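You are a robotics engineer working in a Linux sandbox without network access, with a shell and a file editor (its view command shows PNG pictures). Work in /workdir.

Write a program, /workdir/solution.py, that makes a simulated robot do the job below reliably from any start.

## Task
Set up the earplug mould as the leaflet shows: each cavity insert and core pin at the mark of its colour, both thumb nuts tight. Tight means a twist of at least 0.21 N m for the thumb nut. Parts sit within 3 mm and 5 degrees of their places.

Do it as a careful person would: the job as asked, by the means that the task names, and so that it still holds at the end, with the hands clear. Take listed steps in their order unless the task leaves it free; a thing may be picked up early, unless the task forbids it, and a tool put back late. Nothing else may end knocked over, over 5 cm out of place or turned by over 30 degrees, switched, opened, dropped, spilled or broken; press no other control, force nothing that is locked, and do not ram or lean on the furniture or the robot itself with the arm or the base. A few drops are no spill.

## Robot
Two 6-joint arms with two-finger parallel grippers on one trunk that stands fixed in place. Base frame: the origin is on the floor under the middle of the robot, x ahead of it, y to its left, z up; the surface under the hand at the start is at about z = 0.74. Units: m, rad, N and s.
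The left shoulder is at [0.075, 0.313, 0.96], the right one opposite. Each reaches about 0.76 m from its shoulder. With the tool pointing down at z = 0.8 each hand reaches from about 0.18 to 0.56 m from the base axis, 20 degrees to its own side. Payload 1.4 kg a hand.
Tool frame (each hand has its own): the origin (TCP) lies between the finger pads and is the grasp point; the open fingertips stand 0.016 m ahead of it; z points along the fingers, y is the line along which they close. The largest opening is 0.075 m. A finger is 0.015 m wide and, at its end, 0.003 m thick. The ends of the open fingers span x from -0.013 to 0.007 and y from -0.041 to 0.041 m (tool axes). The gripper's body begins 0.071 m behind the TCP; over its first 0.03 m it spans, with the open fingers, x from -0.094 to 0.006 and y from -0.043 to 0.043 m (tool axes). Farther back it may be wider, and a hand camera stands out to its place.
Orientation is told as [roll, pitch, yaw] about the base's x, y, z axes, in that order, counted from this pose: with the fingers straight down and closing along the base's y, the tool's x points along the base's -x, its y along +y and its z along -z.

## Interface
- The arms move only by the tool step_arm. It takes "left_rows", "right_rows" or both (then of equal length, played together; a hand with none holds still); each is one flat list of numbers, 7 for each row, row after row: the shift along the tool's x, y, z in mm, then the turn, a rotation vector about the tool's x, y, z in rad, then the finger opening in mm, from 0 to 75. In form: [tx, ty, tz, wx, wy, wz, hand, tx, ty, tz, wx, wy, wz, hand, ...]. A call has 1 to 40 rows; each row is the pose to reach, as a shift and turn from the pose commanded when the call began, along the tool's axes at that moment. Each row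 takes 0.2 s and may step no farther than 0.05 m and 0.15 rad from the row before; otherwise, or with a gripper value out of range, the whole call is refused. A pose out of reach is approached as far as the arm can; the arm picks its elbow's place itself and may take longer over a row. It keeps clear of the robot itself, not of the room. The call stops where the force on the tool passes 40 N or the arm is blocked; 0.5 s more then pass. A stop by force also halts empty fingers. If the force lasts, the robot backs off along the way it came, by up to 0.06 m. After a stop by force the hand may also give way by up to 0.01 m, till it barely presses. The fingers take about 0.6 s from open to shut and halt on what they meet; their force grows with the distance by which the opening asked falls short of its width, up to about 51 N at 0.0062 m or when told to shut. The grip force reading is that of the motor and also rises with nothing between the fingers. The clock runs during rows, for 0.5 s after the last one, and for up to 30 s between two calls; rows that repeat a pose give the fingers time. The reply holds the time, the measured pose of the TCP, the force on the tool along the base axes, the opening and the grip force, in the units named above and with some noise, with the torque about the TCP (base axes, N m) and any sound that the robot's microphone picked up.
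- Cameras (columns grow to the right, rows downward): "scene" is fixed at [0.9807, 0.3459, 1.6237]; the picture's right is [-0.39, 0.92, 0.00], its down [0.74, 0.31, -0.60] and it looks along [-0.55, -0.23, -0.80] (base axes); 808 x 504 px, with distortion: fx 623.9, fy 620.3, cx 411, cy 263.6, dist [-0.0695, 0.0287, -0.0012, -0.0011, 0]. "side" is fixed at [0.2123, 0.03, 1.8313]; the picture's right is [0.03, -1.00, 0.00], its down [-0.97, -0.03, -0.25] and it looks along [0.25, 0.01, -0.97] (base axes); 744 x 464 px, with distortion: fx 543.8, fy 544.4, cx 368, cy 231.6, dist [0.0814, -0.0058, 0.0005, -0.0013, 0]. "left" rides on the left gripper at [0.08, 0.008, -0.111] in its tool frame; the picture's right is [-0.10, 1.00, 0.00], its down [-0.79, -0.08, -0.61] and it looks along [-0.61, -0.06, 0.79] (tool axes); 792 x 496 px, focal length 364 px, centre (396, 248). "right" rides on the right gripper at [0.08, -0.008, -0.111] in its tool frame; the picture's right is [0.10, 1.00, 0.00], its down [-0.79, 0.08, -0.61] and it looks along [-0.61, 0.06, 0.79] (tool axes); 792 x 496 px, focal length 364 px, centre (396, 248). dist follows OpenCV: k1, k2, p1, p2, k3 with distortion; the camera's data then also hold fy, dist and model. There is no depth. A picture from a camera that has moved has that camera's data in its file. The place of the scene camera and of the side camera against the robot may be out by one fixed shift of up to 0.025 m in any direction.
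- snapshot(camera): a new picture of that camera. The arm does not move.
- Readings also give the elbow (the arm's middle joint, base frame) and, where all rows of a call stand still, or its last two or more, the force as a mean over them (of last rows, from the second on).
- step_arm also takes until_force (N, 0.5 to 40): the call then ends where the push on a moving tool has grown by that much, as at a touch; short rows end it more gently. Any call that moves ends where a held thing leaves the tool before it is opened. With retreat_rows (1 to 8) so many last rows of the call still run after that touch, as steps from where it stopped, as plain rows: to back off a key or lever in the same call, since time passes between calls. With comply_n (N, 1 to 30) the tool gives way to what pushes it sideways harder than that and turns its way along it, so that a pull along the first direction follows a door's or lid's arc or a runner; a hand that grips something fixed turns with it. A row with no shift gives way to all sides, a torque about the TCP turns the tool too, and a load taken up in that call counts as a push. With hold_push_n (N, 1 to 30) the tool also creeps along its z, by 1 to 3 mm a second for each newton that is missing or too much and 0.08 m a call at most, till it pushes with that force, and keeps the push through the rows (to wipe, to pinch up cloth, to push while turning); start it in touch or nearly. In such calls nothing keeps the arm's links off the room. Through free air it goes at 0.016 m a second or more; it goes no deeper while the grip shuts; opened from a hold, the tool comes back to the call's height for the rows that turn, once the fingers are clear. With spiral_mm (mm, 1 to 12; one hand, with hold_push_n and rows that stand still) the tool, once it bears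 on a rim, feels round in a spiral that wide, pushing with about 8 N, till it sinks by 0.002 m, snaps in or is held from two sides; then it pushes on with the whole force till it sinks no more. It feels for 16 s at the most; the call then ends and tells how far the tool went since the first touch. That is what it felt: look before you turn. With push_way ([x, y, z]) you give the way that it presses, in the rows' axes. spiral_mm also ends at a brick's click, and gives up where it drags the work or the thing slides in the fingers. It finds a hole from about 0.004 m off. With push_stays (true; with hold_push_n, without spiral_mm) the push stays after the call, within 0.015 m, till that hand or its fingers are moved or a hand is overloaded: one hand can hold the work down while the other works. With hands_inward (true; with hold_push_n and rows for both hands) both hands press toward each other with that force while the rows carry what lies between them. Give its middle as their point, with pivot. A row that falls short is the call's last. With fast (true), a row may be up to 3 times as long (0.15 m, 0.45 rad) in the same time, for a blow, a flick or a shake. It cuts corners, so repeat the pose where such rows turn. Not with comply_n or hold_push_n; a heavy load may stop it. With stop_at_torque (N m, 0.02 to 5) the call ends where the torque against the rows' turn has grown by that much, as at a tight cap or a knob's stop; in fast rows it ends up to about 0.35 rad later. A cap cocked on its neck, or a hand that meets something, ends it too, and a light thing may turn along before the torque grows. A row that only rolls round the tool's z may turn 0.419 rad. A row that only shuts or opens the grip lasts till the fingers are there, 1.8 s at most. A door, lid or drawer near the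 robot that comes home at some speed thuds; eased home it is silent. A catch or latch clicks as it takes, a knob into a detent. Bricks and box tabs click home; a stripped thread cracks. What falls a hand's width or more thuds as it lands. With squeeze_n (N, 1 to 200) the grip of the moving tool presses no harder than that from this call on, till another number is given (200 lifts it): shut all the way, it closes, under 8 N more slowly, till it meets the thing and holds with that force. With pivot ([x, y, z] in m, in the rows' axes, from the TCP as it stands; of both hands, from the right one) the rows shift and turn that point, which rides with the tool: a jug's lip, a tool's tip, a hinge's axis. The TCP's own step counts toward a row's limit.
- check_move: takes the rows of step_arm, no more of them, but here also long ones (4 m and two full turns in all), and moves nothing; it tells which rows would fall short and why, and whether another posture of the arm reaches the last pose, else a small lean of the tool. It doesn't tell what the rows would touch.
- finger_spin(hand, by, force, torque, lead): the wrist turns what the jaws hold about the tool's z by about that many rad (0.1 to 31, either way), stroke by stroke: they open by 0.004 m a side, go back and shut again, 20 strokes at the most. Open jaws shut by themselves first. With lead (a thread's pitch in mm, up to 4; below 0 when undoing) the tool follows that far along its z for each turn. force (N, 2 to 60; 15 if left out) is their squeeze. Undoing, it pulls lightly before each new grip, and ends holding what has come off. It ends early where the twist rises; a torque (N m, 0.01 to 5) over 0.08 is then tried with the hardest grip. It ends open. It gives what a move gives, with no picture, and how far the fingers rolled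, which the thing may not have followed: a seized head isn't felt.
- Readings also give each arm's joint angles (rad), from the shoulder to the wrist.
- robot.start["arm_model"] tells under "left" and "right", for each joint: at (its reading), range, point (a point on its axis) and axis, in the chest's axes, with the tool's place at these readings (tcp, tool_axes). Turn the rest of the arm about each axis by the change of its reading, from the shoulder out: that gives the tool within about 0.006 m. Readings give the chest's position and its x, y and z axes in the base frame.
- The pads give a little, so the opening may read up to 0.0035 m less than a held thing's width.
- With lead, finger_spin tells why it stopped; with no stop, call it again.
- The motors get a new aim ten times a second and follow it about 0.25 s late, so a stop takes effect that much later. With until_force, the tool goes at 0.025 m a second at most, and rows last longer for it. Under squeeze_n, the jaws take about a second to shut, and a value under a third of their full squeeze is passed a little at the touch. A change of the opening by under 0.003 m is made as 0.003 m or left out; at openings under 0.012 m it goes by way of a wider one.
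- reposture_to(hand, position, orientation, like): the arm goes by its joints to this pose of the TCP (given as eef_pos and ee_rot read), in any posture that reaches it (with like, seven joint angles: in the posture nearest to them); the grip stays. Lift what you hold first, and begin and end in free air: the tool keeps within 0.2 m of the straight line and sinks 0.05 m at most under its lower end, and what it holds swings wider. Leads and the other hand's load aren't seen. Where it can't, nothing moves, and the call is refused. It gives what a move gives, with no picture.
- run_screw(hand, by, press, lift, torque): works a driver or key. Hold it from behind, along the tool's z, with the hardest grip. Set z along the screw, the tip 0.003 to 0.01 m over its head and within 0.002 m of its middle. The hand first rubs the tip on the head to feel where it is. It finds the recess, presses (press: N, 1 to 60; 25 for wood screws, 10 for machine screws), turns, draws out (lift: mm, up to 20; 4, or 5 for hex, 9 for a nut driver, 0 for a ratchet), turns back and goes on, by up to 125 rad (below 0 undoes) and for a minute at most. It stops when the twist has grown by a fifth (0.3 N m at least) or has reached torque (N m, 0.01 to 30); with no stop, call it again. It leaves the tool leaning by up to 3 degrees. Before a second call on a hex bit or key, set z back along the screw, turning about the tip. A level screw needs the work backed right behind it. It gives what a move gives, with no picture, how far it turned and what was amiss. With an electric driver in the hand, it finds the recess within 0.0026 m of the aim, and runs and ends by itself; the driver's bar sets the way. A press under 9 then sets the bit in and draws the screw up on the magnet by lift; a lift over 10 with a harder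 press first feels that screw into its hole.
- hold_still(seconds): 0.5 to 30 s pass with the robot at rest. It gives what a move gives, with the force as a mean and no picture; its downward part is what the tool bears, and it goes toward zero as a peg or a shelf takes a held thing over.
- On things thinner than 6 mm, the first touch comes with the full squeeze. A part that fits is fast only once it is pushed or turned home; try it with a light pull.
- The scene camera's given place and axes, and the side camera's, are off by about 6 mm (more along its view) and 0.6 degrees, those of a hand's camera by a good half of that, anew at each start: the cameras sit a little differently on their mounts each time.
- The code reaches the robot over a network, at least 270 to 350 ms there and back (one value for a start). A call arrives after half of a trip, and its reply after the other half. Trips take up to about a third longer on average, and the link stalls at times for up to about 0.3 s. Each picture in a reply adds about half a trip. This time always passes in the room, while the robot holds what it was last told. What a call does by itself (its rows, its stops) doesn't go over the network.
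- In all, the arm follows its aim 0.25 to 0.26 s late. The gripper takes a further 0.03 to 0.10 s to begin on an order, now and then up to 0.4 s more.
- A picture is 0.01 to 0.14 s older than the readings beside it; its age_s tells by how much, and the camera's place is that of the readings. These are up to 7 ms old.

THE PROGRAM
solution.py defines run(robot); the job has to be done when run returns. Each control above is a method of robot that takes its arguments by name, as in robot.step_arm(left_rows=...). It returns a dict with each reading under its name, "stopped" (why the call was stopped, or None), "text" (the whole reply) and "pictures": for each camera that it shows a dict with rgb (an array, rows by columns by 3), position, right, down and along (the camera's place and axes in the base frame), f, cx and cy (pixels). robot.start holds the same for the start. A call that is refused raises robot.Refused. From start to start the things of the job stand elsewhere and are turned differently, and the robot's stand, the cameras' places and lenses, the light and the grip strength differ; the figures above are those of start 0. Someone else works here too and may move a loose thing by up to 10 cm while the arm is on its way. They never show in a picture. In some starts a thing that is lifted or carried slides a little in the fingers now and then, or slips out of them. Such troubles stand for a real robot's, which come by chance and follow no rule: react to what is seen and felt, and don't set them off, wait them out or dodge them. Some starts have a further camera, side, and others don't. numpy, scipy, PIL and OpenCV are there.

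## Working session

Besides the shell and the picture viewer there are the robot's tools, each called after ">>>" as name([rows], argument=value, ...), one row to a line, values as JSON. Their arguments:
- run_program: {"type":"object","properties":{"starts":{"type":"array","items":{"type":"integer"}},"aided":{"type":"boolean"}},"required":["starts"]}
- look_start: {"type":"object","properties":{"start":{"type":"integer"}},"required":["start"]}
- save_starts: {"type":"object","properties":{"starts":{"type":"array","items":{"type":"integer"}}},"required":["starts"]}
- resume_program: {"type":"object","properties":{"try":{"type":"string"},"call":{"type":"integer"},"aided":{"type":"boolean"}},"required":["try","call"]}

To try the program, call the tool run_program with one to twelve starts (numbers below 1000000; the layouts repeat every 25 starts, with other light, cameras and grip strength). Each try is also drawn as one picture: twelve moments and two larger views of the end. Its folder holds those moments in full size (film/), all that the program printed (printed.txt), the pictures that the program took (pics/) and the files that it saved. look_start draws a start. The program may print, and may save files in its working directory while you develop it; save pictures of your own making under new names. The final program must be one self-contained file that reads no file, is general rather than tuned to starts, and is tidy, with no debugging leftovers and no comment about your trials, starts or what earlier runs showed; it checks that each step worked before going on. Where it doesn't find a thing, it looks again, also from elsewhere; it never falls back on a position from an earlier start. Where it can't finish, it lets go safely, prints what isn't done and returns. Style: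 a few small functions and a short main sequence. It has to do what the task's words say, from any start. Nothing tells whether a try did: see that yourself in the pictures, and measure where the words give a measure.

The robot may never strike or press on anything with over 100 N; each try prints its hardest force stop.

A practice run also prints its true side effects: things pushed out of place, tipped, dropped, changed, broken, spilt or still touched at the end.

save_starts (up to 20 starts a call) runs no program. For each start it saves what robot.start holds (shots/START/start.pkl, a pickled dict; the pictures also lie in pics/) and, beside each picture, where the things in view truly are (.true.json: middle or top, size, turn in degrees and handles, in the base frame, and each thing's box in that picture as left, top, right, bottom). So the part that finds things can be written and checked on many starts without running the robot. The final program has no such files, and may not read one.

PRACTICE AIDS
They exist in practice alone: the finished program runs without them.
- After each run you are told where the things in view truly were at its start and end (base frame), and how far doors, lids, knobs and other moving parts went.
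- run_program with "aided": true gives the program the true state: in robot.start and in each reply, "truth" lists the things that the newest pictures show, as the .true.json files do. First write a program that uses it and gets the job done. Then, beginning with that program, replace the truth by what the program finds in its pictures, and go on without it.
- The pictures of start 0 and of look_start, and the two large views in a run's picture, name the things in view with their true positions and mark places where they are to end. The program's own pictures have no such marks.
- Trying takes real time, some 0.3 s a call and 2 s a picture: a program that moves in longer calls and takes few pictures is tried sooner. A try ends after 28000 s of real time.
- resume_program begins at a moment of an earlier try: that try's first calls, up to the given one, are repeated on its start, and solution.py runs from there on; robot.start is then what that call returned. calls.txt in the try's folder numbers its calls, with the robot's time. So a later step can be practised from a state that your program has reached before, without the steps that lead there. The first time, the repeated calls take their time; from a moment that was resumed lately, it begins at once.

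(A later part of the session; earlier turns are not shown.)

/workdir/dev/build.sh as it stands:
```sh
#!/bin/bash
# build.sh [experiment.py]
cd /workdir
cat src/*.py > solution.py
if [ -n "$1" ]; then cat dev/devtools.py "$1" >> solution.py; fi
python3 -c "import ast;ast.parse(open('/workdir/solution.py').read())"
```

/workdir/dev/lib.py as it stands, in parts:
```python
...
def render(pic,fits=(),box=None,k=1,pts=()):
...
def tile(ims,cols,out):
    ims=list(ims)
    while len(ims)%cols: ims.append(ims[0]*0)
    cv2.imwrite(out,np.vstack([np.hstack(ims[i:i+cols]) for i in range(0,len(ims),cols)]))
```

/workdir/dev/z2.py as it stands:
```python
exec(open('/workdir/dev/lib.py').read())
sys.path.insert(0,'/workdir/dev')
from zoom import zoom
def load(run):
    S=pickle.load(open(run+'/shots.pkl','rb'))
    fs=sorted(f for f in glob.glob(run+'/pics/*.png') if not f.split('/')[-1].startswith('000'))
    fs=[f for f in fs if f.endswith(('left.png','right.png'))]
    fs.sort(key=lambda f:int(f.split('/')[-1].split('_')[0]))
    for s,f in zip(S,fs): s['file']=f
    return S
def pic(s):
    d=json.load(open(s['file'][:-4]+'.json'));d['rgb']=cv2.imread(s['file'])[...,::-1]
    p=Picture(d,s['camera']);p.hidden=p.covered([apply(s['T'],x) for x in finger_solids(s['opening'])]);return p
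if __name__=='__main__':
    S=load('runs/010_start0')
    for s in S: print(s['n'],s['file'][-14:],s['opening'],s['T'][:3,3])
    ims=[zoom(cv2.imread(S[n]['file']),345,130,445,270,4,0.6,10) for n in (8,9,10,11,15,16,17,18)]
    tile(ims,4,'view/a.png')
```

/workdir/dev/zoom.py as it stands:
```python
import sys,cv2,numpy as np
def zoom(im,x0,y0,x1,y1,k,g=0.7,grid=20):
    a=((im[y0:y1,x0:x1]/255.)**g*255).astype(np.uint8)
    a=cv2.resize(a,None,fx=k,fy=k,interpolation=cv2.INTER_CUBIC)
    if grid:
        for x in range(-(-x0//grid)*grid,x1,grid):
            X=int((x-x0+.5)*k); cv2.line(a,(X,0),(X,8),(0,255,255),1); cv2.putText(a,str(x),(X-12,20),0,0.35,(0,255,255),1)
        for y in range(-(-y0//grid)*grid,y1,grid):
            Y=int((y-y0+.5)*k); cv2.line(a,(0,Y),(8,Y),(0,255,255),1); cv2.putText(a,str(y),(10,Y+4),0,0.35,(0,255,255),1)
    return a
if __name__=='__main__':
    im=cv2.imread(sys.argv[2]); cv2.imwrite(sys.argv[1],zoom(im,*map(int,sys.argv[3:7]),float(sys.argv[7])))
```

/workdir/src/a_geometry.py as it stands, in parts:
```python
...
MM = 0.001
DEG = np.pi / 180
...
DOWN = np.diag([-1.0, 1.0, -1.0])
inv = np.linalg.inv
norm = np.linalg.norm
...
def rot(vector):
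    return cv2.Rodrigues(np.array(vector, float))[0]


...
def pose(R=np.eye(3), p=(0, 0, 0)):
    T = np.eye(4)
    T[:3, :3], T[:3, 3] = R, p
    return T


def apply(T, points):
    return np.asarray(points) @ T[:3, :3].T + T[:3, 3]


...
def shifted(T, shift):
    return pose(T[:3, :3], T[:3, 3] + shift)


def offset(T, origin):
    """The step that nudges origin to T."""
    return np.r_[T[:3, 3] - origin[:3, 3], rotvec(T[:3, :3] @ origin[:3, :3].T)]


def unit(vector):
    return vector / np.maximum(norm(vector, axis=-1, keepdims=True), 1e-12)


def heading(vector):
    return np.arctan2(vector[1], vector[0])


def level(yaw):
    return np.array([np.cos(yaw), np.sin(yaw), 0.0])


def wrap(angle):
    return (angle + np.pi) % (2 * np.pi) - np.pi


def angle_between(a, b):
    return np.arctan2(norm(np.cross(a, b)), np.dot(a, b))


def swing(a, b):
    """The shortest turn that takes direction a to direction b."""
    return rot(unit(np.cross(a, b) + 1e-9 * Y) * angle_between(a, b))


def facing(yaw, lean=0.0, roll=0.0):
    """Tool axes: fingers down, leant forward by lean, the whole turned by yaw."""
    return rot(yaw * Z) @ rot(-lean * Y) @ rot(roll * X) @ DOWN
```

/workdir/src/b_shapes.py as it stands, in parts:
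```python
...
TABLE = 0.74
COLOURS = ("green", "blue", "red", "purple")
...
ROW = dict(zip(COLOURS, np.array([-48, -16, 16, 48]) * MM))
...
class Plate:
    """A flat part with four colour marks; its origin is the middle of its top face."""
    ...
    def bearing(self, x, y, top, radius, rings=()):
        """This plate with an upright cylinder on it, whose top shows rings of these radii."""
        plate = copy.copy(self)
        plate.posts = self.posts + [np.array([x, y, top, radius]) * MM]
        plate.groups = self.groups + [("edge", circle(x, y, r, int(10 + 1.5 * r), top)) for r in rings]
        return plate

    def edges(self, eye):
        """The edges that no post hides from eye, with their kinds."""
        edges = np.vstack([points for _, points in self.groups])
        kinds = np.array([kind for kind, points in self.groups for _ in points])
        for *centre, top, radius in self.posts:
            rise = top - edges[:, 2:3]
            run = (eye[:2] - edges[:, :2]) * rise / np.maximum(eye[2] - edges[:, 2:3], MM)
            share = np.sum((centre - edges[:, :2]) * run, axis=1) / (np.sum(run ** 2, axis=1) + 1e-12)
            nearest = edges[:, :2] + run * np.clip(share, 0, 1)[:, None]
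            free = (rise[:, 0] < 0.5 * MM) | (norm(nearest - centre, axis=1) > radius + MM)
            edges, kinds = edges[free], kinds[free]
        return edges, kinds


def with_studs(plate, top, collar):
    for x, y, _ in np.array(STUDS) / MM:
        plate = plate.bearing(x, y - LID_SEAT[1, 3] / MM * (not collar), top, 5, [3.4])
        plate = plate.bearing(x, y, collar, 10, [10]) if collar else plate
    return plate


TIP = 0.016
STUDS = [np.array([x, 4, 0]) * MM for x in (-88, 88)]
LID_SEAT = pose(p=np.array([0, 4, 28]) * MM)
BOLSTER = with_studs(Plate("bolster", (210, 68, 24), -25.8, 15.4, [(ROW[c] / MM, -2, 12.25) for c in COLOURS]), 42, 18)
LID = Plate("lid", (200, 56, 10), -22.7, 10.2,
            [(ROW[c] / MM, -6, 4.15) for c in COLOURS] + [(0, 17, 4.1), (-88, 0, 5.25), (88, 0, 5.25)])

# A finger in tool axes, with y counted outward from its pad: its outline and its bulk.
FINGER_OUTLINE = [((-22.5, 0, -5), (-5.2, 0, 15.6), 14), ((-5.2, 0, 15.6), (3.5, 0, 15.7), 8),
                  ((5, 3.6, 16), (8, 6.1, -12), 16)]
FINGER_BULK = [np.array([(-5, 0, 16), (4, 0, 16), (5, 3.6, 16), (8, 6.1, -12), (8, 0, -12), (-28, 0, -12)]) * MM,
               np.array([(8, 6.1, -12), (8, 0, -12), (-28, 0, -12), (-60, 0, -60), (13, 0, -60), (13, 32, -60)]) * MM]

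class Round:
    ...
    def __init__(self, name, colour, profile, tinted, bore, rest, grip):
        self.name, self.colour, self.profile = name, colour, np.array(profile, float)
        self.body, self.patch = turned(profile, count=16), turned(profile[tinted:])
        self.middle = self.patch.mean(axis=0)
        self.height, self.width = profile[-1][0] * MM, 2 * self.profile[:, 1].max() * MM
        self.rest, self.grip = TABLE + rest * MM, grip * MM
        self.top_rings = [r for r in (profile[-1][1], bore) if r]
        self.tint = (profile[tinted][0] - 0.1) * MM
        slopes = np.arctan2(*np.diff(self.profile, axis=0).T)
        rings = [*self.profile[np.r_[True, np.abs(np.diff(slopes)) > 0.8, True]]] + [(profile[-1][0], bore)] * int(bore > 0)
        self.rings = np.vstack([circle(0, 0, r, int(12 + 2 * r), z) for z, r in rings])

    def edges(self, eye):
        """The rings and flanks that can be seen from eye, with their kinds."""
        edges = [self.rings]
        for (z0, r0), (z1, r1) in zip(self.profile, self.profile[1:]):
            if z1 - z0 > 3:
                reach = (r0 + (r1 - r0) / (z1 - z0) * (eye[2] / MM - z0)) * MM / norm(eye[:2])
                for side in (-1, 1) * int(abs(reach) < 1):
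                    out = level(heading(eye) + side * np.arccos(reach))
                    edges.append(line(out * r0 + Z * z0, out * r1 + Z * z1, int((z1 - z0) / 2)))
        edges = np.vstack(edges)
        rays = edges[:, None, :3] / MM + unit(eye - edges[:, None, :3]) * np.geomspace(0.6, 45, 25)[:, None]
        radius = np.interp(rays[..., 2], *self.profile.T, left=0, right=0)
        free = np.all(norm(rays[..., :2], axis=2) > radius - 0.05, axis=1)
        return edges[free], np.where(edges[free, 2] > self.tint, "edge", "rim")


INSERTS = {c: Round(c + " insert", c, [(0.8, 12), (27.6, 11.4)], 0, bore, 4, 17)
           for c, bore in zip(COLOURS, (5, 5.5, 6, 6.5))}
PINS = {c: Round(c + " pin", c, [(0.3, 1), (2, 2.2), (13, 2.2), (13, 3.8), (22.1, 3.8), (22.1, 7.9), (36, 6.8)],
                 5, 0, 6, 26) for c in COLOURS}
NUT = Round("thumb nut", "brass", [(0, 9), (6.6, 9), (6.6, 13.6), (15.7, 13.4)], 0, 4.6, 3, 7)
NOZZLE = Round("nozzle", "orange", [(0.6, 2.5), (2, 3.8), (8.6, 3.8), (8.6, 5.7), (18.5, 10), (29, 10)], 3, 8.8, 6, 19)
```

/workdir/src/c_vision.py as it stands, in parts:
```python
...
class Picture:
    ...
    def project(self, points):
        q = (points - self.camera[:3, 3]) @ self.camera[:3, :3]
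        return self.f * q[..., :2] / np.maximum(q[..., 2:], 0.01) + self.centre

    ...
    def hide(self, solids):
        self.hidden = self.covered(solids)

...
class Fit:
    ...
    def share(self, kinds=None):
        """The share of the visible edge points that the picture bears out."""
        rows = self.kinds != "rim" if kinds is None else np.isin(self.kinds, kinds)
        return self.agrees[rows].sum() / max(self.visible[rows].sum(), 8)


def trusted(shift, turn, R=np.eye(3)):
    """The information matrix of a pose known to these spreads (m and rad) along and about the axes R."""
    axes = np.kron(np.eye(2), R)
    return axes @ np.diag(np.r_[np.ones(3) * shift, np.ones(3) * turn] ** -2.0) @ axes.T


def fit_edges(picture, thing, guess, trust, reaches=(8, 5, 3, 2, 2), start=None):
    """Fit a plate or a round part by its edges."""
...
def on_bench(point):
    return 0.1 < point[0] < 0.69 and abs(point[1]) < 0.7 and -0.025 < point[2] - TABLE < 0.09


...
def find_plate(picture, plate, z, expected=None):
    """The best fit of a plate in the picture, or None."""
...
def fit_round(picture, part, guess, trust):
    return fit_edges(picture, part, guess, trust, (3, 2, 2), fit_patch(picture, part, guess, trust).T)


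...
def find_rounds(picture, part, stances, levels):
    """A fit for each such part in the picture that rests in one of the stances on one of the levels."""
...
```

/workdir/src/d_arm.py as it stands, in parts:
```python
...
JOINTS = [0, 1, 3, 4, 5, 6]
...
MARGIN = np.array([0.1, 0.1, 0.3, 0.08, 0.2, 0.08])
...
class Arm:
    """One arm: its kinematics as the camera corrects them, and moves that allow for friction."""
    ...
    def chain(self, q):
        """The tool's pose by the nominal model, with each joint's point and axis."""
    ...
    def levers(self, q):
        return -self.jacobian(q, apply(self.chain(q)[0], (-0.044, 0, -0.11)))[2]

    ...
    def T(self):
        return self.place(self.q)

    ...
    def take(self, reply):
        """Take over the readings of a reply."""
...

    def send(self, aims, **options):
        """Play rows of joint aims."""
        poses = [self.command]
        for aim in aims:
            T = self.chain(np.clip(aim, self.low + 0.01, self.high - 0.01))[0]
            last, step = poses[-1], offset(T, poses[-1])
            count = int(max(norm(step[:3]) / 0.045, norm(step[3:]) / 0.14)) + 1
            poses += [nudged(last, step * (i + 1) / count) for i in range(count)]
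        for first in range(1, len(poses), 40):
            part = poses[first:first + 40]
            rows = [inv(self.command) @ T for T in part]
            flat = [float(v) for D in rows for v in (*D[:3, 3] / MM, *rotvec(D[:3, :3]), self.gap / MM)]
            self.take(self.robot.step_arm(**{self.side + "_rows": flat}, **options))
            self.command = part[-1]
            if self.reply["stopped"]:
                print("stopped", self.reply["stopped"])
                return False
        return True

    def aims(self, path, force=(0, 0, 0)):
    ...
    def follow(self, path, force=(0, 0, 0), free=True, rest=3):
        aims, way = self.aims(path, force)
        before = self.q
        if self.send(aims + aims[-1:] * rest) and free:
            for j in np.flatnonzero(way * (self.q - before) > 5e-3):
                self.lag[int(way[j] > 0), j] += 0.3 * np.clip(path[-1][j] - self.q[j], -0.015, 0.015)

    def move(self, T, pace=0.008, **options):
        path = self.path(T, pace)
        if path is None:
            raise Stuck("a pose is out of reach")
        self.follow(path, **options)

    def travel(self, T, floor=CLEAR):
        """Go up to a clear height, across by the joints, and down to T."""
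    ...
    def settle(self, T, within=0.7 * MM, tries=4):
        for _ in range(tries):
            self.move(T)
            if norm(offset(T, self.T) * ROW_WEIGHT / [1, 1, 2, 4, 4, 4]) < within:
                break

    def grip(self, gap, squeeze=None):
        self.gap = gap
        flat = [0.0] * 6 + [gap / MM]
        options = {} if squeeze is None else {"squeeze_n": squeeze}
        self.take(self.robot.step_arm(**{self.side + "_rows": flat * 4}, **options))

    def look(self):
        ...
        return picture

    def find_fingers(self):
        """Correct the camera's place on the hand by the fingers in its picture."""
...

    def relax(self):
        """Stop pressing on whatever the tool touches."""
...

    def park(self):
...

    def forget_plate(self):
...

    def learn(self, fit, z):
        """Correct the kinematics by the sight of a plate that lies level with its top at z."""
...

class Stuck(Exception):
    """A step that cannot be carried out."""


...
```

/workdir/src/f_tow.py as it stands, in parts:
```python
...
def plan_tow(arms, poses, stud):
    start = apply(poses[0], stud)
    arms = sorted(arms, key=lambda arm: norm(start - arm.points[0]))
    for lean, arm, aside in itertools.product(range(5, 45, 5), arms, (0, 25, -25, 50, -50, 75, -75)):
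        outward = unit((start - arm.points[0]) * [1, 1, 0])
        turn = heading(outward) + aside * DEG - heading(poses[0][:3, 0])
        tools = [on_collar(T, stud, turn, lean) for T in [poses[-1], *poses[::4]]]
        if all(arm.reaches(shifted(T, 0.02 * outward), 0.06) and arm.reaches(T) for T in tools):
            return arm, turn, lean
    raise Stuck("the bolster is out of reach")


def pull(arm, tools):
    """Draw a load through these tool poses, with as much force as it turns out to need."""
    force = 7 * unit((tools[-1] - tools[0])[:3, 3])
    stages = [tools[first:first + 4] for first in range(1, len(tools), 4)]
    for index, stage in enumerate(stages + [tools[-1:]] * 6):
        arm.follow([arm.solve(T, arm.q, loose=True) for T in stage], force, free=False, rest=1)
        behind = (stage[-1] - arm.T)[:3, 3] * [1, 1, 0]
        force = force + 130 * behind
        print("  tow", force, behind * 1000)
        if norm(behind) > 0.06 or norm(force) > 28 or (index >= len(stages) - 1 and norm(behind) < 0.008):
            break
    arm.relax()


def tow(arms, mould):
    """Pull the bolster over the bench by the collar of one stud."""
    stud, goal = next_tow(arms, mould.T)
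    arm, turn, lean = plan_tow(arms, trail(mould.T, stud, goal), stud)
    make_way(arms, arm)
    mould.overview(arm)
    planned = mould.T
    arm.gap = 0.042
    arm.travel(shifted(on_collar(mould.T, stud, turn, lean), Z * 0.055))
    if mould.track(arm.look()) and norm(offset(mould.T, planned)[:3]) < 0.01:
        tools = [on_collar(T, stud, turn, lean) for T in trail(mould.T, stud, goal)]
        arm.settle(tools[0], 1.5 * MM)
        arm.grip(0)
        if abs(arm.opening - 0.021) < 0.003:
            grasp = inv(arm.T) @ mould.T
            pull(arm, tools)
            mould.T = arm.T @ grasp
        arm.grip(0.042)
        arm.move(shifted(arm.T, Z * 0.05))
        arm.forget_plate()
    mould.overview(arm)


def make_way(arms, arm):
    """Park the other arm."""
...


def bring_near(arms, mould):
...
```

View /workdir/start0/pics/000_side.png

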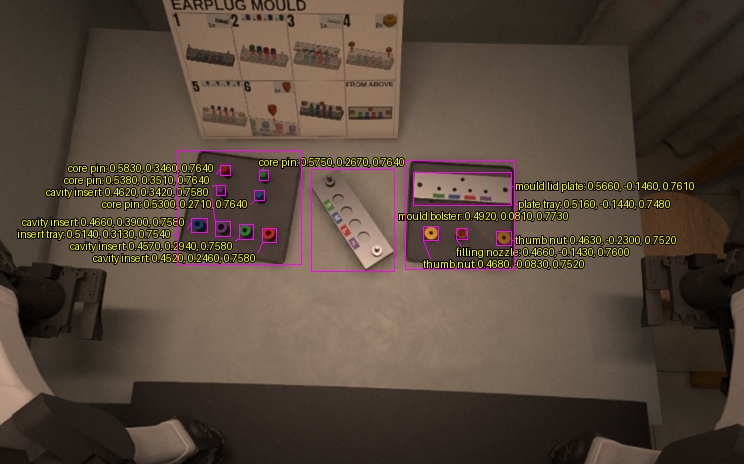

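```bash
cd /workdir && sed -i 's/circle(x, y, r, int(10 + 1.5 \* r), top)/circle(x, y, r, 24 if r > 8 else 14, top)/' src/b_shapes.py && time python3 dev/geo2.py
```

```text
[-25.766  15.381  -2.017  12.267   3.859  40.713   3.122  15.891  10.381  16.447  11.683   4.878   5.459   6.104   6.681] 0.4465897621337218
[-25.708  15.285  -2.009  12.269   3.899  40.309   3.034  16.19   10.269  16.154  11.818   4.834   5.45    6.097   6.701] 0.3822831496271094
[-25.678  15.273  -1.995  12.264   3.911  40.255   3.051  16.197  10.254  16.061  11.852   4.834   5.45    6.095   6.693] 0.3922047805197448
3 [511.95   78.726 766.216] [-0.483 -0.017 -0.   ] -145.64
4 [510.918  82.946 764.129] [-0.733  0.131  0.001] -144.92
5 [511.294  81.678 763.371] [-0.294 -0.066 -0.   ] -144.89
8 [495.594  89.572 757.631] [-1.423 -0.497 -0.006] -142.62
9 [499.791  75.424 760.978] [ 0.263  0.081 -0.   ] -142.16
10 [491.444  73.764 762.998] [ 0.502 -0.232  0.001] -145.7
11 [490.36   74.927 764.927] [ 0.625 -0.862  0.005] -145.46
12 [491.42   75.998 763.541] [ 0.394 -0.389  0.001] -145.75
14 [368.817  83.838 764.188] [ 0.792 -0.178  0.001] -176.01
15 [368.906  83.775 764.757] [ 0.665  0.001 -0.   ] -176.03
17 [320.833 -49.864 766.971] [ 0.256 -1.304  0.003] -120.94
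22 [322.267 -49.891 765.488] [ 0.436 -1.799  0.007] -121.11
36 [325.592 -50.485 765.391] [-0.144 -1.334 -0.002] -121.37
47 [325.708 -52.025 766.162] [ 1.279 -0.543  0.006] -121.63
58 [327.792 -50.929 765.187] [ 0.898 -0.417  0.003] -121.47
42 [324.403 -51.993 765.728] [ 0.269 -0.433  0.001] -121.73
53 [325.157 -52.66  765.648] [ 0.637 -0.505  0.003] -121.71
70 [325.905 -53.517 765.939] [ 0.683 -0.332  0.002] -121.58
[0.075, 0.075, 0.075, 0.042, 0.0424, 0.0424, 0.0424, 0.0419]
real	0m12.919s
user	0m15.578s
sys	0m0.269s
```

```bash
cd /workdir && python3 - <<'E'
import re
p='src/b_shapes.py'; s=open(p).read()
old=s[s.index('def with_studs'):s.index('# A finger in tool axes')]
new='''TIP = 0.016
STUDS = [np.array([x, 4, 0]) * MM for x in (-88, 88)]
LID_SEAT = pose(p=np.array([0, 4, 26]) * MM)
BOLSTER = Plate("bolster", (210, 68, 26), -25.7, 15.3, [(ROW[c] / MM, -2, 12.25) for c in COLOURS])
LID = Plate("lid", (200, 56, 10), -22.7, 10.2,
            [(ROW[c] / MM, -6, 4.15) for c in COLOURS] + [(0, 17, 4.1), (-88, 0, 5.25), (88, 0, 5.25)])
SEATED_LID = LID
for stud_x in (-88, 88):
    BOLSTER = BOLSTER.bearing(stud_x, 4, 40.2, 5, [3.1]).bearing(stud_x, 4, 16.1, 10.2, [10.2])
    SEATED_LID = SEATED_LID.bearing(stud_x, 0, 14.2, 4, [3.1])

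'''
s=s.replace(old,new)
s=s.replace('''[(0.8, 12), (27.6, 11.4)], 0, bore, 4, 17)
           for c, bore in zip(COLOURS, (5, 5.5, 6, 6.5))}''','''[(0.4, 12), (28, 11.85)], 0, bore, 4, 17)
           for c, bore in zip(COLOURS, (4.85, 5.45, 6.1, 6.7))}''')
open(p,'w').write(s)
E
cat > dev/t1.py <<'E'
__name__='x'
exec(open('/workdir/dev/z2.py').read())
S=load('runs/013_start0')
for s in S[18:]: print(s['n'],s['file'].split('/')[-1],s['opening'],s['T'][:3,3]*1000) if s['n']<38 else 0
print(open('runs/013_start0/printed.txt').read()[:3000])
E
python3 dev/t1.py
```

```text
18 079_left.png 0.0419 [359.035 251.382 968.542]
19 082_left.png 0.0419 [457.29  290.408 825.561]
20 084_left.png 0.0419 [456.232 291.709 795.206]
21 086_left.png 0.0419 [456.1   291.444 774.187]
22 092_left.png 0.0227 [314.151 -65.042 869.546]
23 094_left.png 0.0227 [348.999  -5.023 817.633]
24 096_left.png 0.0227 [349.001  -5.964 805.363]
25 099_left.png 0.0227 [348.042  -4.619 799.888]
26 101_left.png 0.0227 [349.261  -5.35  795.795]
27 103_left.png 0.0227 [350.473  -6.725 801.658]
28 105_left.png 0.0227 [349.505  -5.626 801.188]
29 108_left.png 0.0227 [348.723  -4.739 794.285]
30 112_left.png 0.0227 [348.661  -4.717 785.958]
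31 117_left.png 0.0307 [348.944  -4.57  825.912]
32 120_left.png 0.0307 [359.617 249.584 969.247]
33 122_left.png 0.0418 [472.704 387.688 826.997]
34 124_left.png 0.0418 [469.49  388.009 795.148]
35 127_left.png 0.0418 [468.067 388.498 777.294]
36 136_left.png 0.0226 [310.927 -63.026 865.475]
37 138_left.png 0.0226 [335.871 -32.164 816.398]
right [512.14  81.83 763.77] -144.63616579512325 [ -0.2   -0.94 -20.01 -57.49  11.61 -18.03   0.    36.14 -22.08 110.95 129.54   0.     0.44   1.38  -0.31  -5.79   1.73  -1.65   0.03]
left [492.47  74.61 764.36] -145.56833310314798 [  1.93 -13.84   3.75 -14.5  -16.11 -51.43   0.    25.31   3.53  94.32  97.18   0.     0.72  -0.59   0.22   3.43   1.89   1.13  -1.36]
  tow [-9.52  3.49  0.  ] [-22.52   8.75  -0.  ]
  tow [-11.47   3.15   0.  ] [-15.    -2.56  -0.  ]
  tow [-12.33   2.45   0.  ] [-6.62 -5.4  -0.  ]
  tow [-14.35   2.42   0.  ] [-15.49  -0.23  -0.  ]
  tow [-14.24   2.06   0.  ] [ 0.84 -2.79 -0.  ]
  tow [-0.4  -6.95  0.  ] [-1.41  0.36 -0.  ]
  tow [-1.09 -8.02  0.  ] [-5.29 -8.22 -0.  ]
  tow [-3.2  -7.87  0.  ] [-16.27   1.17  -0.  ]
  tow [-5.68 -8.6   0.  ] [-19.07  -5.68  -0.  ]
  tow [-7.45 -9.45  0.  ] [-13.61  -6.51  -0.  ]
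  tow [ -8.25 -11.08   0.  ] [ -6.12 -12.55  -0.  ]
  tow [ -8.44 -12.27   0.  ] [-1.52 -9.12 -0.  ]
  tow [ -8.6  -13.33   0.  ] [-1.2  -8.16 -0.  ]
  tow [ -8.69 -14.22   0.  ] [-0.71 -6.88 -0.  ]
near [322.07 -50.88 765.98] -120.86231187028511
CHECKPOINT near call 59
  near green insert [459.67 291.46 741.9 ] [-0.02  0.    1.  ] 0.84
  near green insert [460.   291.25 741.29] [-0.03  0.    1.  ] 0.82
  held [-0.23 -0.04  0.78 -0.    0.77  0.  ] 0.93
  held [-0.07 -0.03  0.35  0.06  0.51 -0.01] 0.96
  hover True [-0.11 -0.13 20.04]
  held [-0.08 -0.01  0.18 -0.01  0.04  0.  ] 0.96
  hover True [0.67 0.05 7.26]
  held [-0.06 -0.02  0.02  0.01 -0.09 -0.  ] 0.92
  hover True [ 0.24 -1.2   1.61]
  held [-0.54 -0.13  0.5   0.15 -0.42 -0.02] 0.83
 down True [ 0.09  0.41 -2.44]
  held [-0.04 -0.01  0.    0.01 -0.06 -0.  ] 0.96
  hover True [0.52 2.01 3.38]
  held [ 0.15  0.04 -0.48 -0.01 -0.29  0.  ] 0.93
  hover True [-0.06  0.52  2.67]
  held [-1.59  0.05  1.41 -0.3  -1.29  0.04] 0.78
 down True [-0.19 -0.17 -3.87]
 push 0 [-0.24 -0.2   0.99]
 push 4 [-0.25 -0.28  0.65]
 push 10 [-0.27 -0.39 -0.2 ]
  held [-0.4   0.09  0.36 -0.23 -0.38  0.03] 0.78
 seated [-0.46  0.01  2.38] [0.02 0.06 1.  ] 0.68
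  near blue insert [471.24 390.18 742.58] [-0.05 -0.01  1.  ] 0.8514851485148515
  near blue insert [471.9  390.36 741.63] [-0.03 -0.01  1.  ] 0.8613861386138614
  held [-0.28  0.14  1.22 -0.31  1.22  0.05] 0.94
  held [-0.17  0.14  0.97 -0.34  1.12  0.05] 0.93
  hover True [-2.36  0.89 18.04]
  held [-0.16  0.04  0.21 -0.08 -0.02  0.01] 0.99
  hover True [0.6  1.47 7.93]
  held [ 0.07  0.02 -0.19  0.02 -0.07 -0.  ] 0.99
  hover True [0.39 0.25 2.84]
  held [-0.25 -0.03  0.18  0.04 -0.24 -0.01] 0.77
 down True [ 0.72 -0.46 -4.51]
 push 0 [ 0.66 -0.5   0.23]
 push 4 [ 0.65 -0.55  0.17]
 push 10 [ 0.57 -0.84 -0.26]
  held [ 0.22  0.13 -0.27 -0.19  0.1   0.03] 0.8
 seated [-1.36  0.05  4.31] [0.03 0.05 1.  ] 0.7029702970297029
  near red insert [458.62 244.65 741.45] [-0.03  0.    1.  ] 0.8725490196078431
  near red insert [458.82 244.34 740.64] [-0.03  0.01  1.  ] 0.8627450980392157
  held [-0.23 -0.02  0.24  0.03  0.6
```

```bash
cd /workdir && cat > dev/t1.py <<'E'
__name__='x'
exec(open('/workdir/dev/z2.py').read())
S=load('runs/013_start0')
ims=[]
for n,c,g in [(19,'green',(459,291,744)),(21,'green',(459,291,744)),(23,'green',None),(25,'green',None),(31,'green',(351.8,-6,754)),(35,'blue',(471,390,744)),(37,'blue',None),(42,'blue',(335,-36,754))]:
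    p=pic(S[n]);T=S[n]['T']
    if g is None: G=pose(p=apply(T,Z*TIP)-Z*.017)
    else: G=pose(p=np.array(g)*MM)
    for k in range(2):
        f=fit_round(p,INSERTS[c],G,trusted(4*MM,3*DEG));G=f.T
    print(n,f.T[:3,3]*1000,f.T[:3,2],f.share(),(inv(T)@f.T)[:3,3]*1000, np.sqrt(np.diag(inv(f.sharpness+trusted(.1,1))))*np.r_[[1000]*3,[57.3]*3])
    u=p.project(apply(f.T,Z*.014)).astype(int)
    e,_=INSERTS[c].edges(apply(inv(f.T),p.camera[:3,3]))
    ims.append(render(p,[f],(u[0]-50,u[1]-55,u[0]+50,u[1]+55),4))
tile(ims,4,'view/a.png')
E
python3 dev/t1.py
```

```text
19 [460.634 291.298 739.856] [-0.035  0.008  0.999] 0.96 [11.169  1.013 85.039] [ 0.347  0.114  0.665  1.99   0.633 57.238]
21 [463.35  291.269 741.559] [-0.24   0.014  0.971] 0.6060606060606061 [-1.562  0.018 33.388] [ 0.42   0.112  0.424 13.85   0.975 55.541]
23 [346.15   -9.113 782.257] [ 0.005 -0.012  1.   ] 0.7916666666666666 [ 0.39  -0.325 35.722] [ 0.278  0.328  0.521  0.505  0.793 57.109]
25 [345.572  -8.698 765.738] [0.013 0.019 1.   ] 0.7638888888888888 [ 0.846 -0.21  34.471] [ 0.282  0.367  0.576  0.841  1.114 56.661]
31 [348.837  -7.051 754.872] [-0.034  0.008  0.999] 0.68 [ 9.423  0.721 70.453] [ 0.336  0.441  0.686  2.117  0.774 56.85 ]
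35 [472.943 390.558 740.57 ] [-0.054 -0.018  0.998] 0.8118811881188119 [ 1.369  0.966 37.066] [ 0.345  0.117  0.442  2.989  1.095 56.932]
37 [332.974 -36.687 781.786] [-0.007 -0.005  1.   ] 0.7887323943661971 [-0.538 -0.069 35.022] [ 0.305  0.347  0.576  0.569  0.501 57.234]
42 [331.726 -36.453 755.575] [0.003 0.015 1.   ] 0.7722772277227723 [ 8.02   0.539 67.74 ] [ 0.477  0.655  0.712  0.777  0.941 55.166]
```

View /workdir/view/a.png

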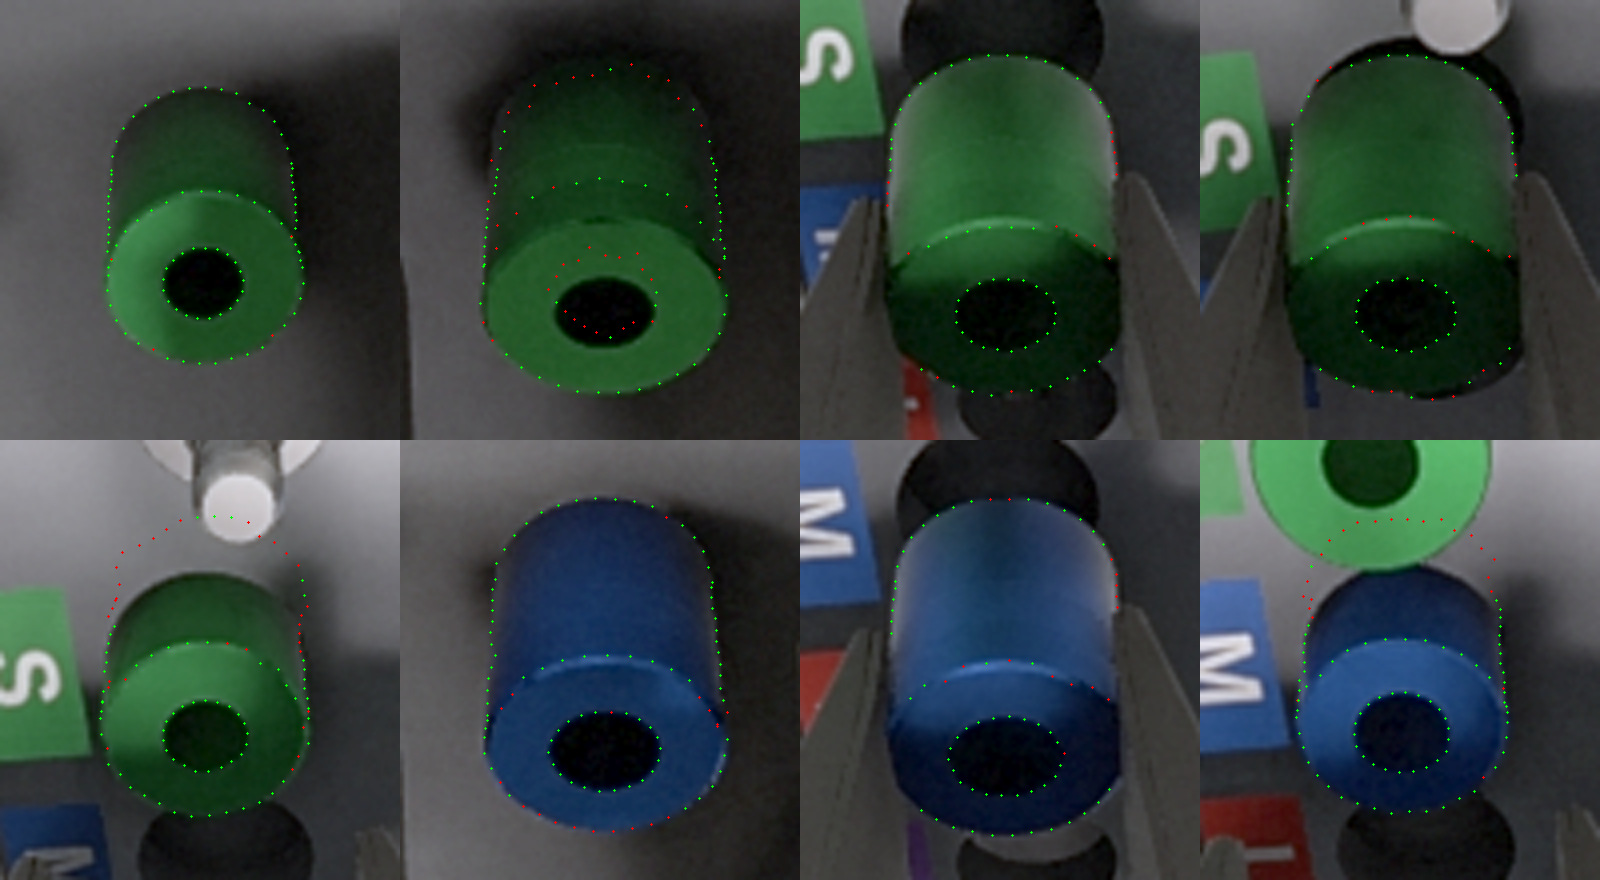

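```bash
cd /workdir && python3 - <<'E'
p='src/b_shapes.py'; s=open(p).read()
s=s.replace("[(0.4, 12), (28, 11.85)]","[(0.6, 12), (27.3, 12), (28, 11.45)]")
s=s.replace("""        self.tint = (profile[tinted][0] - 0.1) * MM
""","""        self.tint, self.floor = (profile[tinted][0] - 0.1) * MM, -1
""")
s=s.replace("""    def edges(self, eye):
        \"\"\"The rings and flanks""","""    def sunk(self, depth):
        \"\"\"This part with its foot out of sight in a hole.\"\"\"
        part = copy.copy(self)
        part.floor = depth
        return part

    def edges(self, eye):
        \"\"\"The rings and flanks""")
s=s.replace("""> radius - 0.05, axis=1)
""","""> radius - 0.05, axis=1) & (edges[:, 2] > self.floor)
""")
open(p,'w').write(s)

p='src/d_arm.py'; s=open(p).read()
s=s.replace("""            self.take(self.robot.step_arm(**{self.side + "_rows": flat}, **options))
            self.command = part[-1]
            if self.reply["stopped"]:
                print("stopped", self.reply["stopped"])
                return False
        return True
""","""            self.take(self.robot.step_arm(**{self.side + "_rows": flat}))
            self.command = part[-1]
            if self.reply["stopped"]:
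                reason = self.reply["stopped"]
                self.back_off()
                raise Mishap(f"the {self.side} arm stopped: {reason}")

    def back_off(self, rise=0.045):
        \"\"\"Lift the tool from a command that is not known, and give it a known one.\"\"\"
        up = self.T[2, :3] * rise / MM
        rows = [float(v) for share in (0.25, 0.5, 0.75, 1, 1) for v in (*up * share, 0, 0, 0, self.gap / MM)]
        self.take(self.robot.step_arm(**{self.side + "_rows": rows}))
        self.command = self.chain(np.clip(self.q, self.low + MARGIN, self.high - MARGIN))[0]
        turn = Rotation.from_matrix(self.command[:3, :3] @ DOWN).as_euler("xyz")
        self.take(self.robot.reposture_to(hand=self.side, position=self.command[:3, 3].tolist(),
                                          orientation=turn.tolist(), like=self.reply[self.side + "_joint angles"]))
""")
s=s.replace("def send(self, aims, **options):","def send(self, aims):")
s=s.replace("""        if self.send(aims + aims[-1:] * rest) and free:
""","""        self.send(aims + aims[-1:] * rest)
        if free:
""")
s=s.replace('''class Stuck(Exception):
    """A step that cannot be carried out."""
''','''class Mishap(Exception):
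    """A step that has gone wrong."""
''').replace("raise Stuck","raise Mishap")
open(p,'w').write(s)

p='src/f_tow.py'; s=open(p).read()
s=s.replace("Stuck","Mishap").replace('print("  tow"','log("  tow"').replace("abs(arm.opening - 0.021) < 0.003","abs(arm.opening - 0.02) < 0.004")
s=s.replace("        arm.grip(0)\n","        arm.grip(0)\n        log('collar', arm.opening)\n")
open(p,'w').write(s)
E
cat > src/e_mould.py <<'E'


# ---------------------------------------------------------------- the mould and the search for things

VIEWS = [(0.36, 0.25), (0.38, 0.08), (0.36, 0.42), (0.45, 0.2), (0.24, 0.25), (0.24, 0.05), (0.45, 0.38)]
BOLSTER_TOP = TABLE + 0.026


def views(arm):
    """Pictures of the arm's side of the bench from one place after another."""
    for x, y in VIEWS:
        arm.travel(first_pose(arm, np.array([x, y * arm.sign, 0.95]), [0], range(5, 50, 5)))
        yield arm.look()


def first_pose(arm, tip, yaws, leans, rise=0.0, axis=Z):
    """The first of these ways to bring the fingertips to a point that the arm reaches with room to spare."""
    outward = level(heading(tip - arm.points[0]))
    for lean, yaw in itertools.product(leans, yaws):
        R = swing(Z, axis) @ facing(yaw, lean * DEG)
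        T = pose(R, tip - R[:, 2] * TIP)
        if arm.reaches(shifted(T, 0.015 * outward), rise) and arm.reaches(T):
            return T
    raise Mishap("a place is out of reach")


def watch_plate(arm, picture, plate, z, expected=None):
    """The fit of a plate that lies level, if the picture shows it; the arm learns from the sight."""
    fit = find_plate(picture, plate, z, expected)
    if fit is None or not on_bench(fit.T[:3, 3]):
        return None
    if arm.watched is not plate:
        arm.forget_plate()
    arm.watched = plate
    T = arm.learn(fit, z)
    picture.camera = arm.T @ arm.mount
    flat = pose(rot(heading(T[:3, 0]) * Z), [*T[:2, 3], z])
    return fit_edges(picture, plate, flat, trusted(np.array([3, 3, 0.7]) * MM, np.array([0.2, 0.2, 2]) * DEG),
                     (3, 2, 2))


class Mould:
    """The bolster with what has been put on it; T is the pose of its uppermost plate."""

    def __init__(self):
        self.T, self.trust, self.plate, self.z = None, None, BOLSTER, BOLSTER_TOP

    def add(self, part, place):
        self.plate = self.plate.bearing(*place[:2] / MM, (place[2] + part.height) / MM, part.width / 2 / MM,
                                        part.top_rings)

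    def see(self, arm, picture):
        """Find the mould in a picture."""
        fit = watch_plate(arm, picture, self.plate, self.z, self.T)
        if fit:
            self.T, self.trust = fit.T, fit.trust
        return fit is not None

    def track(self, picture):
        """Follow the mould in a picture that shows only a little of it."""
        for reaches in (4, 3, 2, 2), (10, 6, 4, 2, 2):
            fit = fit_edges(picture, self.plate, self.T, self.trust, reaches)
            log("   track", (offset(fit.T, self.T) * U6), round(fit.share(), 2), fit.agrees.sum())
            if fit.share() > 0.5:
                self.T, self.trust = fit.T, fit.trust
                return True
        return False

    def overview(self, arm):
        """Look at the whole mould from close by, and search for it if it is not there."""
        yaw = heading(self.T[:3, 3] - arm.points[0])
        for turn, height in ((0, 0.1), (0.6, 0.11), (-0.6, 0.11), (0, 0.16)):
            arm.travel(first_pose(arm, self.T[:3, 3] + Z * height, [yaw + turn, yaw], range(5, 50, 5)))
            if self.see(arm, arm.look()):
                return
        if not any(self.see(arm, picture) for picture in views(arm)):
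            raise Mishap("the mould is not to be seen")


def calibrate(arm, mould):
    """Learn the arm's errors from its fingers and from the bolster, seen from several sides."""
    fingers = False
    for _ in views(arm):
        fingers = fingers or arm.find_fingers()
        if fingers and mould.see(arm, arm.look()):
            break
    else:
        raise Mishap("the bolster is not to be seen")
    for turn, back, height in ((0, 0.1, 0.15), (0.7, 0.05, 0.12), (-0.7, 0.05, 0.12)):
        yaw = heading(mould.T[:3, 3] - arm.points[0])
        tip = mould.T[:3, 3] - back * level(yaw) + Z * height
        arm.travel(first_pose(arm, tip, [yaw + turn, yaw + turn / 2], range(5, 50, 5)))
        mould.see(arm, arm.look())
E
cat > src/g_parts.py <<'E'


# ---------------------------------------------------------------- taking up and setting in the round parts

def locate(arms, part):
    """Search the bench for a loose part; gives the arm that sees it and the part's pose."""
    for arm in arms:
        make_way(arms, arm)
        for picture in views(arm):
            fits = find_rounds(picture, part, [np.eye(3)], [part.rest])
            if fits:
                return arm, min((fit.T for fit in fits), key=lambda T: T[0, 3])
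    raise Mishap(f"the {part.name} is not to be seen")


def upright(T):
    return pose(p=T[:3, 3]) if T[2, 2] > np.cos(9 * DEG) else T


def take_up(arm, part, T, leans=range(10, 50, 5)):
    """Close in on a part, looking on the way, and lift it."""
    T = upright(T)
    yaw = heading(T[:3, 3] - arm.points[0])
    R = first_pose(arm, apply(T, Z * part.grip), [yaw], leans, 0.055, T[:3, 2])[:3, :3]

    def over(height):
        return pose(R, apply(T, Z * part.grip) + Z * height - R[:, 2] * TIP)

    arm.gap = part.width + 0.018
    arm.travel(over(0.05))
    fits = [fit.T for fit in find_rounds(arm.look(), part, [T[:3, :3]], [part.rest])]
    fits = [seen for seen in fits if norm(seen[:3, 3] - T[:3, 3]) < 0.02]
    if not fits:
        raise Mishap(f"the {part.name} is no longer where it was")
    T, trust = upright(fits[0]), trusted(3 * MM, 0.5 * DEG)
    for height in (0.018, 0):
        arm.move(over(height), 0.005)
        fit = fit_round(arm.look(), part, T, trust)
        log("  near", part.name, fit.T[:3, 3] * 1000, fit.T[:3, 2], round(fit.share(), 2))
        if fit.share() < 0.5:
            raise Mishap(f"the {part.name} is not between the fingers")
        T, trust = fit.T, fit.trust
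    if norm(arm.T[:3, 3] - over(0)[:3, 3]) > 1.5 * MM:
        arm.settle(over(0), 1.2 * MM)
    arm.grip(0)
    log("  gripped", arm.opening)
    if abs(arm.opening + 1.5 * MM - part.width) > 2.5 * MM:
        arm.grip(part.width + 0.018)
        raise Mishap(f"the fingers missed the {part.name}")
    grasp = inv(arm.T) @ T
    arm.held, arm.grasp = part, pose(swing(Z, unit(grasp[:3, 2] * [1, 0, 1])), grasp[:3, 3] * [1, 0, 1])
    arm.move(shifted(arm.T, Z * 0.04), 0.004)


def look_holding(arm, depth=-1.0):
    """A picture, from which the held part's place between the fingers is renewed."""
    picture = arm.look()
    trust = trusted(np.array([2, 0.5, 2]) * MM, np.array([0.7, 1.5, 0.7]) * DEG, arm.T[:3, :3])
    if depth < 0:
        fit = fit_round(picture, arm.held, arm.T @ arm.grasp, trust)
    else:
        fit = fit_edges(picture, arm.held.sunk(depth), arm.T @ arm.grasp, trust, (4, 3, 2, 2))
    log("   held", offset(inv(arm.T) @ fit.T, arm.grasp) * U6, round(fit.share(), 2))
    picture.hide([apply(fit.T, arm.held.body)])
    arm.grasp = inv(arm.T) @ fit.T
    return picture


def over_seat(arm, mould, place, R):
    """The tool pose, nearly turned by R, that stands the held part at a place of the mould."""
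    R = swing(R @ arm.grasp[:3, 2], mould.T[:3, 2]) @ R
    return pose(R, apply(mould.T, place) - R @ arm.grasp[:3, 3])


def standing(arm, mould, place):
    """Where the held part's foot is, counted from a place of the mould."""
    return mould.T[:3, :3].T @ (apply(arm.T, arm.grasp[:3, 3]) - apply(mould.T, place))


def watch(arm, mould, place):
    """Look at the held part and the mould; gives where the part stands against its place."""
    if not mould.track(look_holding(arm, -standing(arm, mould, np.zeros(3))[2])):
        log("lost track")
    at = standing(arm, mould, place)
    log("  at", at * 1000)
    return at


def approach(arm, mould, place, height, turns):
    """Bring the held part to a height over its place; gives the tool's axes for that."""
    natural = heading(apply(mould.T, place) - arm.points[0])
    lean = angle_between(-arm.grasp[:3, 2], Z)
    for turn in turns:
        R = facing(natural + turn, lean)
        if arm.reaches(over_seat(arm, mould, place, R), height + 0.03):
            break
    else:
        raise Mishap("the seat is out of reach")
    arm.travel(shifted(over_seat(arm, mould, Z * (place[2] + height + 0.05), R), 0.02 * level(natural + turn)))
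    if not mould.see(arm, look_holding(arm)):
        mould.overview(arm)
    arm.travel(over_seat(arm, mould, place + Z * height, R), 0.84)
    return R


def is_seated(picture, mould, part, place):
    seat = mould.T @ pose(p=place)
    fit = fit_edges(picture, part.sunk(-place[2]), seat, trusted(np.array([0.3, 0.3, 4]) * MM, 1 * DEG), (5, 3, 2, 2))
    log(" seated", offset(fit.T, seat) * U6, round(fit.share(), 2))
    return fit.share() > 0.5 and norm(offset(fit.T, seat)[:3]) < 2 * MM


def set_in(arm, mould, place, entry, turns):
    """Lower the held part into its hole, which is a close fit from the height entry over its place."""
    part = arm.held
    R = approach(arm, mould, place, 0.02 - place[2], turns)
    for height in 7 * MM - place[2], entry + 2.5 * MM:
        watch(arm, mould, place)
        arm.move(over_seat(arm, mould, place + Z * height, R), 0.003)
    for attempt in range(8):
        watch(arm, mould, place)
        arm.move(over_seat(arm, mould, place + Z * (entry - 5 * MM), R), 0.0015, free=False)
        if watch(arm, mould, place)[2] < entry - 2.5 * MM:
            break
        arm.move(shifted(arm.T, Z * 0.006), 0.003)
        watch(arm, mould, place)
        arm.move(over_seat(arm, mould, place + Z * (entry + 2.5 * MM), R), 0.003)
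    for push in (0, 4, 10):
        arm.move(over_seat(arm, mould, place, R), 0.002, force=-Z * push, free=False)
        if watch(arm, mould, place)[2] < 1 * MM and push:
            break
    arm.relax()
    arm.grip(part.width + 0.007)
    arm.held = None
    arm.move(shifted(arm.T, Z * 0.04), 0.005)
    mould.add(part, place)
    picture = arm.look()
    mould.track(picture)
    return is_seated(picture, mould, part, place)
E
cat > dev/devtools.py <<'E'


# ---- development only
import pickle, time
np.set_printoptions(precision=2, suppress=True, linewidth=170)
U6 = np.r_[[1000] * 3, [57.3] * 3]
SHOTS, MOVES, LOG = [], [], []
def log(*a):
    LOG.append(f"[{len(SHOTS) - 1}] " + " ".join(str(x) for x in a))
_look = Arm.look
def look_logged(self):
    p = _look(self)
    p.info = dict(side=self.side, T=self.T, camera=p.camera, opening=self.opening, time=self.reply["time"], q=self.q, n=len(SHOTS),
                  call=self.robot._n - 1, grasp=self.grasp, held=getattr(self.held, 'name', None), mould=None if not MOULD else (MOULD[0].T, MOULD[0].plate.__dict__, MOULD[0].trust))
    SHOTS.append(p.info)
    return p
Arm.look = look_logged
MOULD = []
_minit = Mould.__init__
def minit(self):
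    _minit(self); MOULD[:] = [self]
Mould.__init__ = minit
_follow = Arm.follow
def follow_logged(self, path, force=(0, 0, 0), free=True, **k):
    before, lag = self.q.copy(), self.lag.copy()
    aims, way = self.aims(path, force)
    _follow(self, path, force, free, **k)
    MOVES.append(dict(side=self.side, before=before, path=np.array(path), aim=aims[-1], way=way, q=self.q.copy(), free=free, force=force, lag=lag,
                      motor=np.array(self.reply[self.side + "_joint angles"])[JOINTS], levers=self.levers(self.q), held=getattr(self.held, 'name', None)))
Arm.follow = follow_logged
def save():
    pickle.dump(SHOTS, open('shots.pkl', 'wb')); pickle.dump(MOVES, open('moves.pkl', 'wb')); open('log.txt', 'w').write("\n".join(LOG) + "\n")
def checkpoint(robot, name, arms, mould):
    state = dict(arms=[{k: getattr(v, 'name', v) if k in ('held',) else v for k, v in a.__dict__.items() if k not in ('robot', 'watched')} for a in arms],
                 mould={k: v.__dict__ if k == 'plate' else v for k, v in mould.__dict__.items()})
    pickle.dump(state, open(name + '.pkl', 'wb')); print('CHECKPOINT', name, 'call', robot._n - 1)
def restore(robot, path):
    st = pickle.load(open(path, 'rb')); named = {p.name: p for p in [*INSERTS.values(), *PINS.values(), NUT, NOZZLE, LID, BOLSTER]}
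    arms = []
    for d in st['arms']:
        a = Arm.__new__(Arm); a.__dict__.update(d); a.robot, a.watched, a.held = robot, None, named.get(d['held']); arms.append(a)
    m = Mould(); m.__dict__.update(st['mould']); m.plate = Plate.__new__(Plate); m.plate.__dict__.update(st['mould']['plate'])
    return arms, m
E
cat > exp/e4.py <<'E'
def run(robot):
    try:
        arms = left, right = Arm(robot, "left"), Arm(robot, "right")
        mould = Mould()
        for arm in (right, left):
            make_way(arms, arm) if arm is left else None
            calibrate(arm, mould)
            log(arm.side, mould.T[:3,3]*1000, heading(mould.T[:3,0])/DEG, arm.errors[:19]*1000)
        bring_near(arms, mould)
        print('near', mould.T[:3,3]*1000, heading(mould.T[:3,0])/DEG)
        checkpoint(robot,'near',arms,mould)
        for c in COLOURS:
            arm,T=locate(arms,INSERTS[c])
            take_up(arm,INSERTS[c],T)
            place=np.array([ROW[c],-.002,-.012])
            row = wrap(2 * (heading(mould.T[:3, 0]) - heading(apply(mould.T, place) - arm.points[0]))) / 2
            print(c,set_in(arm,mould,place,.012,[row, row * 0.7, row - np.sign(row) * np.pi]))
        left.park()
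        checkpoint(robot,'inserts',arms,mould)
    finally: save()
E
dev/build.sh exp/e4.py
```

```text
(no output)
```

>>> run_program(starts=[0])

```text
start 0: the program ran to its end; ended at 442 s after 248 calls; force stops 0; side effects: none; picture: runs/014_start0/film.png
truly, at the start (base frame, m): mould bolster middle [0.492, 0.081, 0.773], turned -145.0 degrees; cavity insert middle [0.457, 0.294, 0.758], turned -96.0 degrees; core pin middle [0.575, 0.267, 0.764], turned -96.0 degrees; cavity insert middle [0.466, 0.39, 0.758], turned -96.0 degrees; core pin middle [0.53, 0.271, 0.764], turned -96.0 degrees; cavity insert middle [0.452, 0.246, 0.758], turned -96.0 degrees; core pin middle [0.583, 0.346, 0.764], turned -96.0 degrees; cavity insert middle [0.462, 0.342, 0.758], turned -96.0 degrees; core pin middle [0.538, 0.351, 0.764], turned -96.0 degrees; mould lid plate middle [0.566, -0.146, 0.761], turned -92.0 degrees; filling nozzle middle [0.466, -0.143, 0.76], turned -92.0 degrees; thumb nut middle [0.468, -0.083, 0.752], turned -92.0 degrees; thumb nut middle [0.463, -0.23, 0.752], turned -58.0 degrees; insert tray middle [0.514, 0.313, 0.754], turned -96.0 degrees; plate tray middle [0.516, -0.144, 0.748], turned -92.0 degrees
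truly, at the end (base frame, m): mould bolster middle [0.313, -0.047, 0.773], turned -114.0 degrees; cavity insert middle [0.331, -0.002, 0.768], turned 150.0 degrees; core pin middle [0.575, 0.267, 0.764], turned -96.0 degrees; cavity insert middle [0.318, -0.032, 0.768], turned 137.0 degrees; core pin middle [0.53, 0.271, 0.764], turned -96.0 degrees; cavity insert middle [0.305, -0.06, 0.768], turned 157.0 degrees; core pin middle [0.583, 0.346, 0.764], turned -96.0 degrees; cavity insert middle [0.292, -0.089, 0.768], turned 145.0 degrees; core pin middle [0.538, 0.351, 0.764], turned -96.0 degrees; mould lid plate middle [0.566, -0.146, 0.761], turned -92.0 degrees; filling nozzle middle [0.466, -0.143, 0.76], turned -92.0 degrees; thumb nut middle [0.468, -0.083, 0.752], turned -92.0 degrees; thumb nut middle [0.463, -0.23, 0.752], turned -58.0 degrees; insert tray middle [0.514, 0.313, 0.754], turned -96.0 degrees; plate tray middle [0.516, -0.144, 0.748], turned -92.0 degrees
near [310.4  -52.61 768.7 ] -115.29265419827156
CHECKPOINT near call 58
green True
blue True
red True
purple True
CHECKPOINT inserts call 248
```

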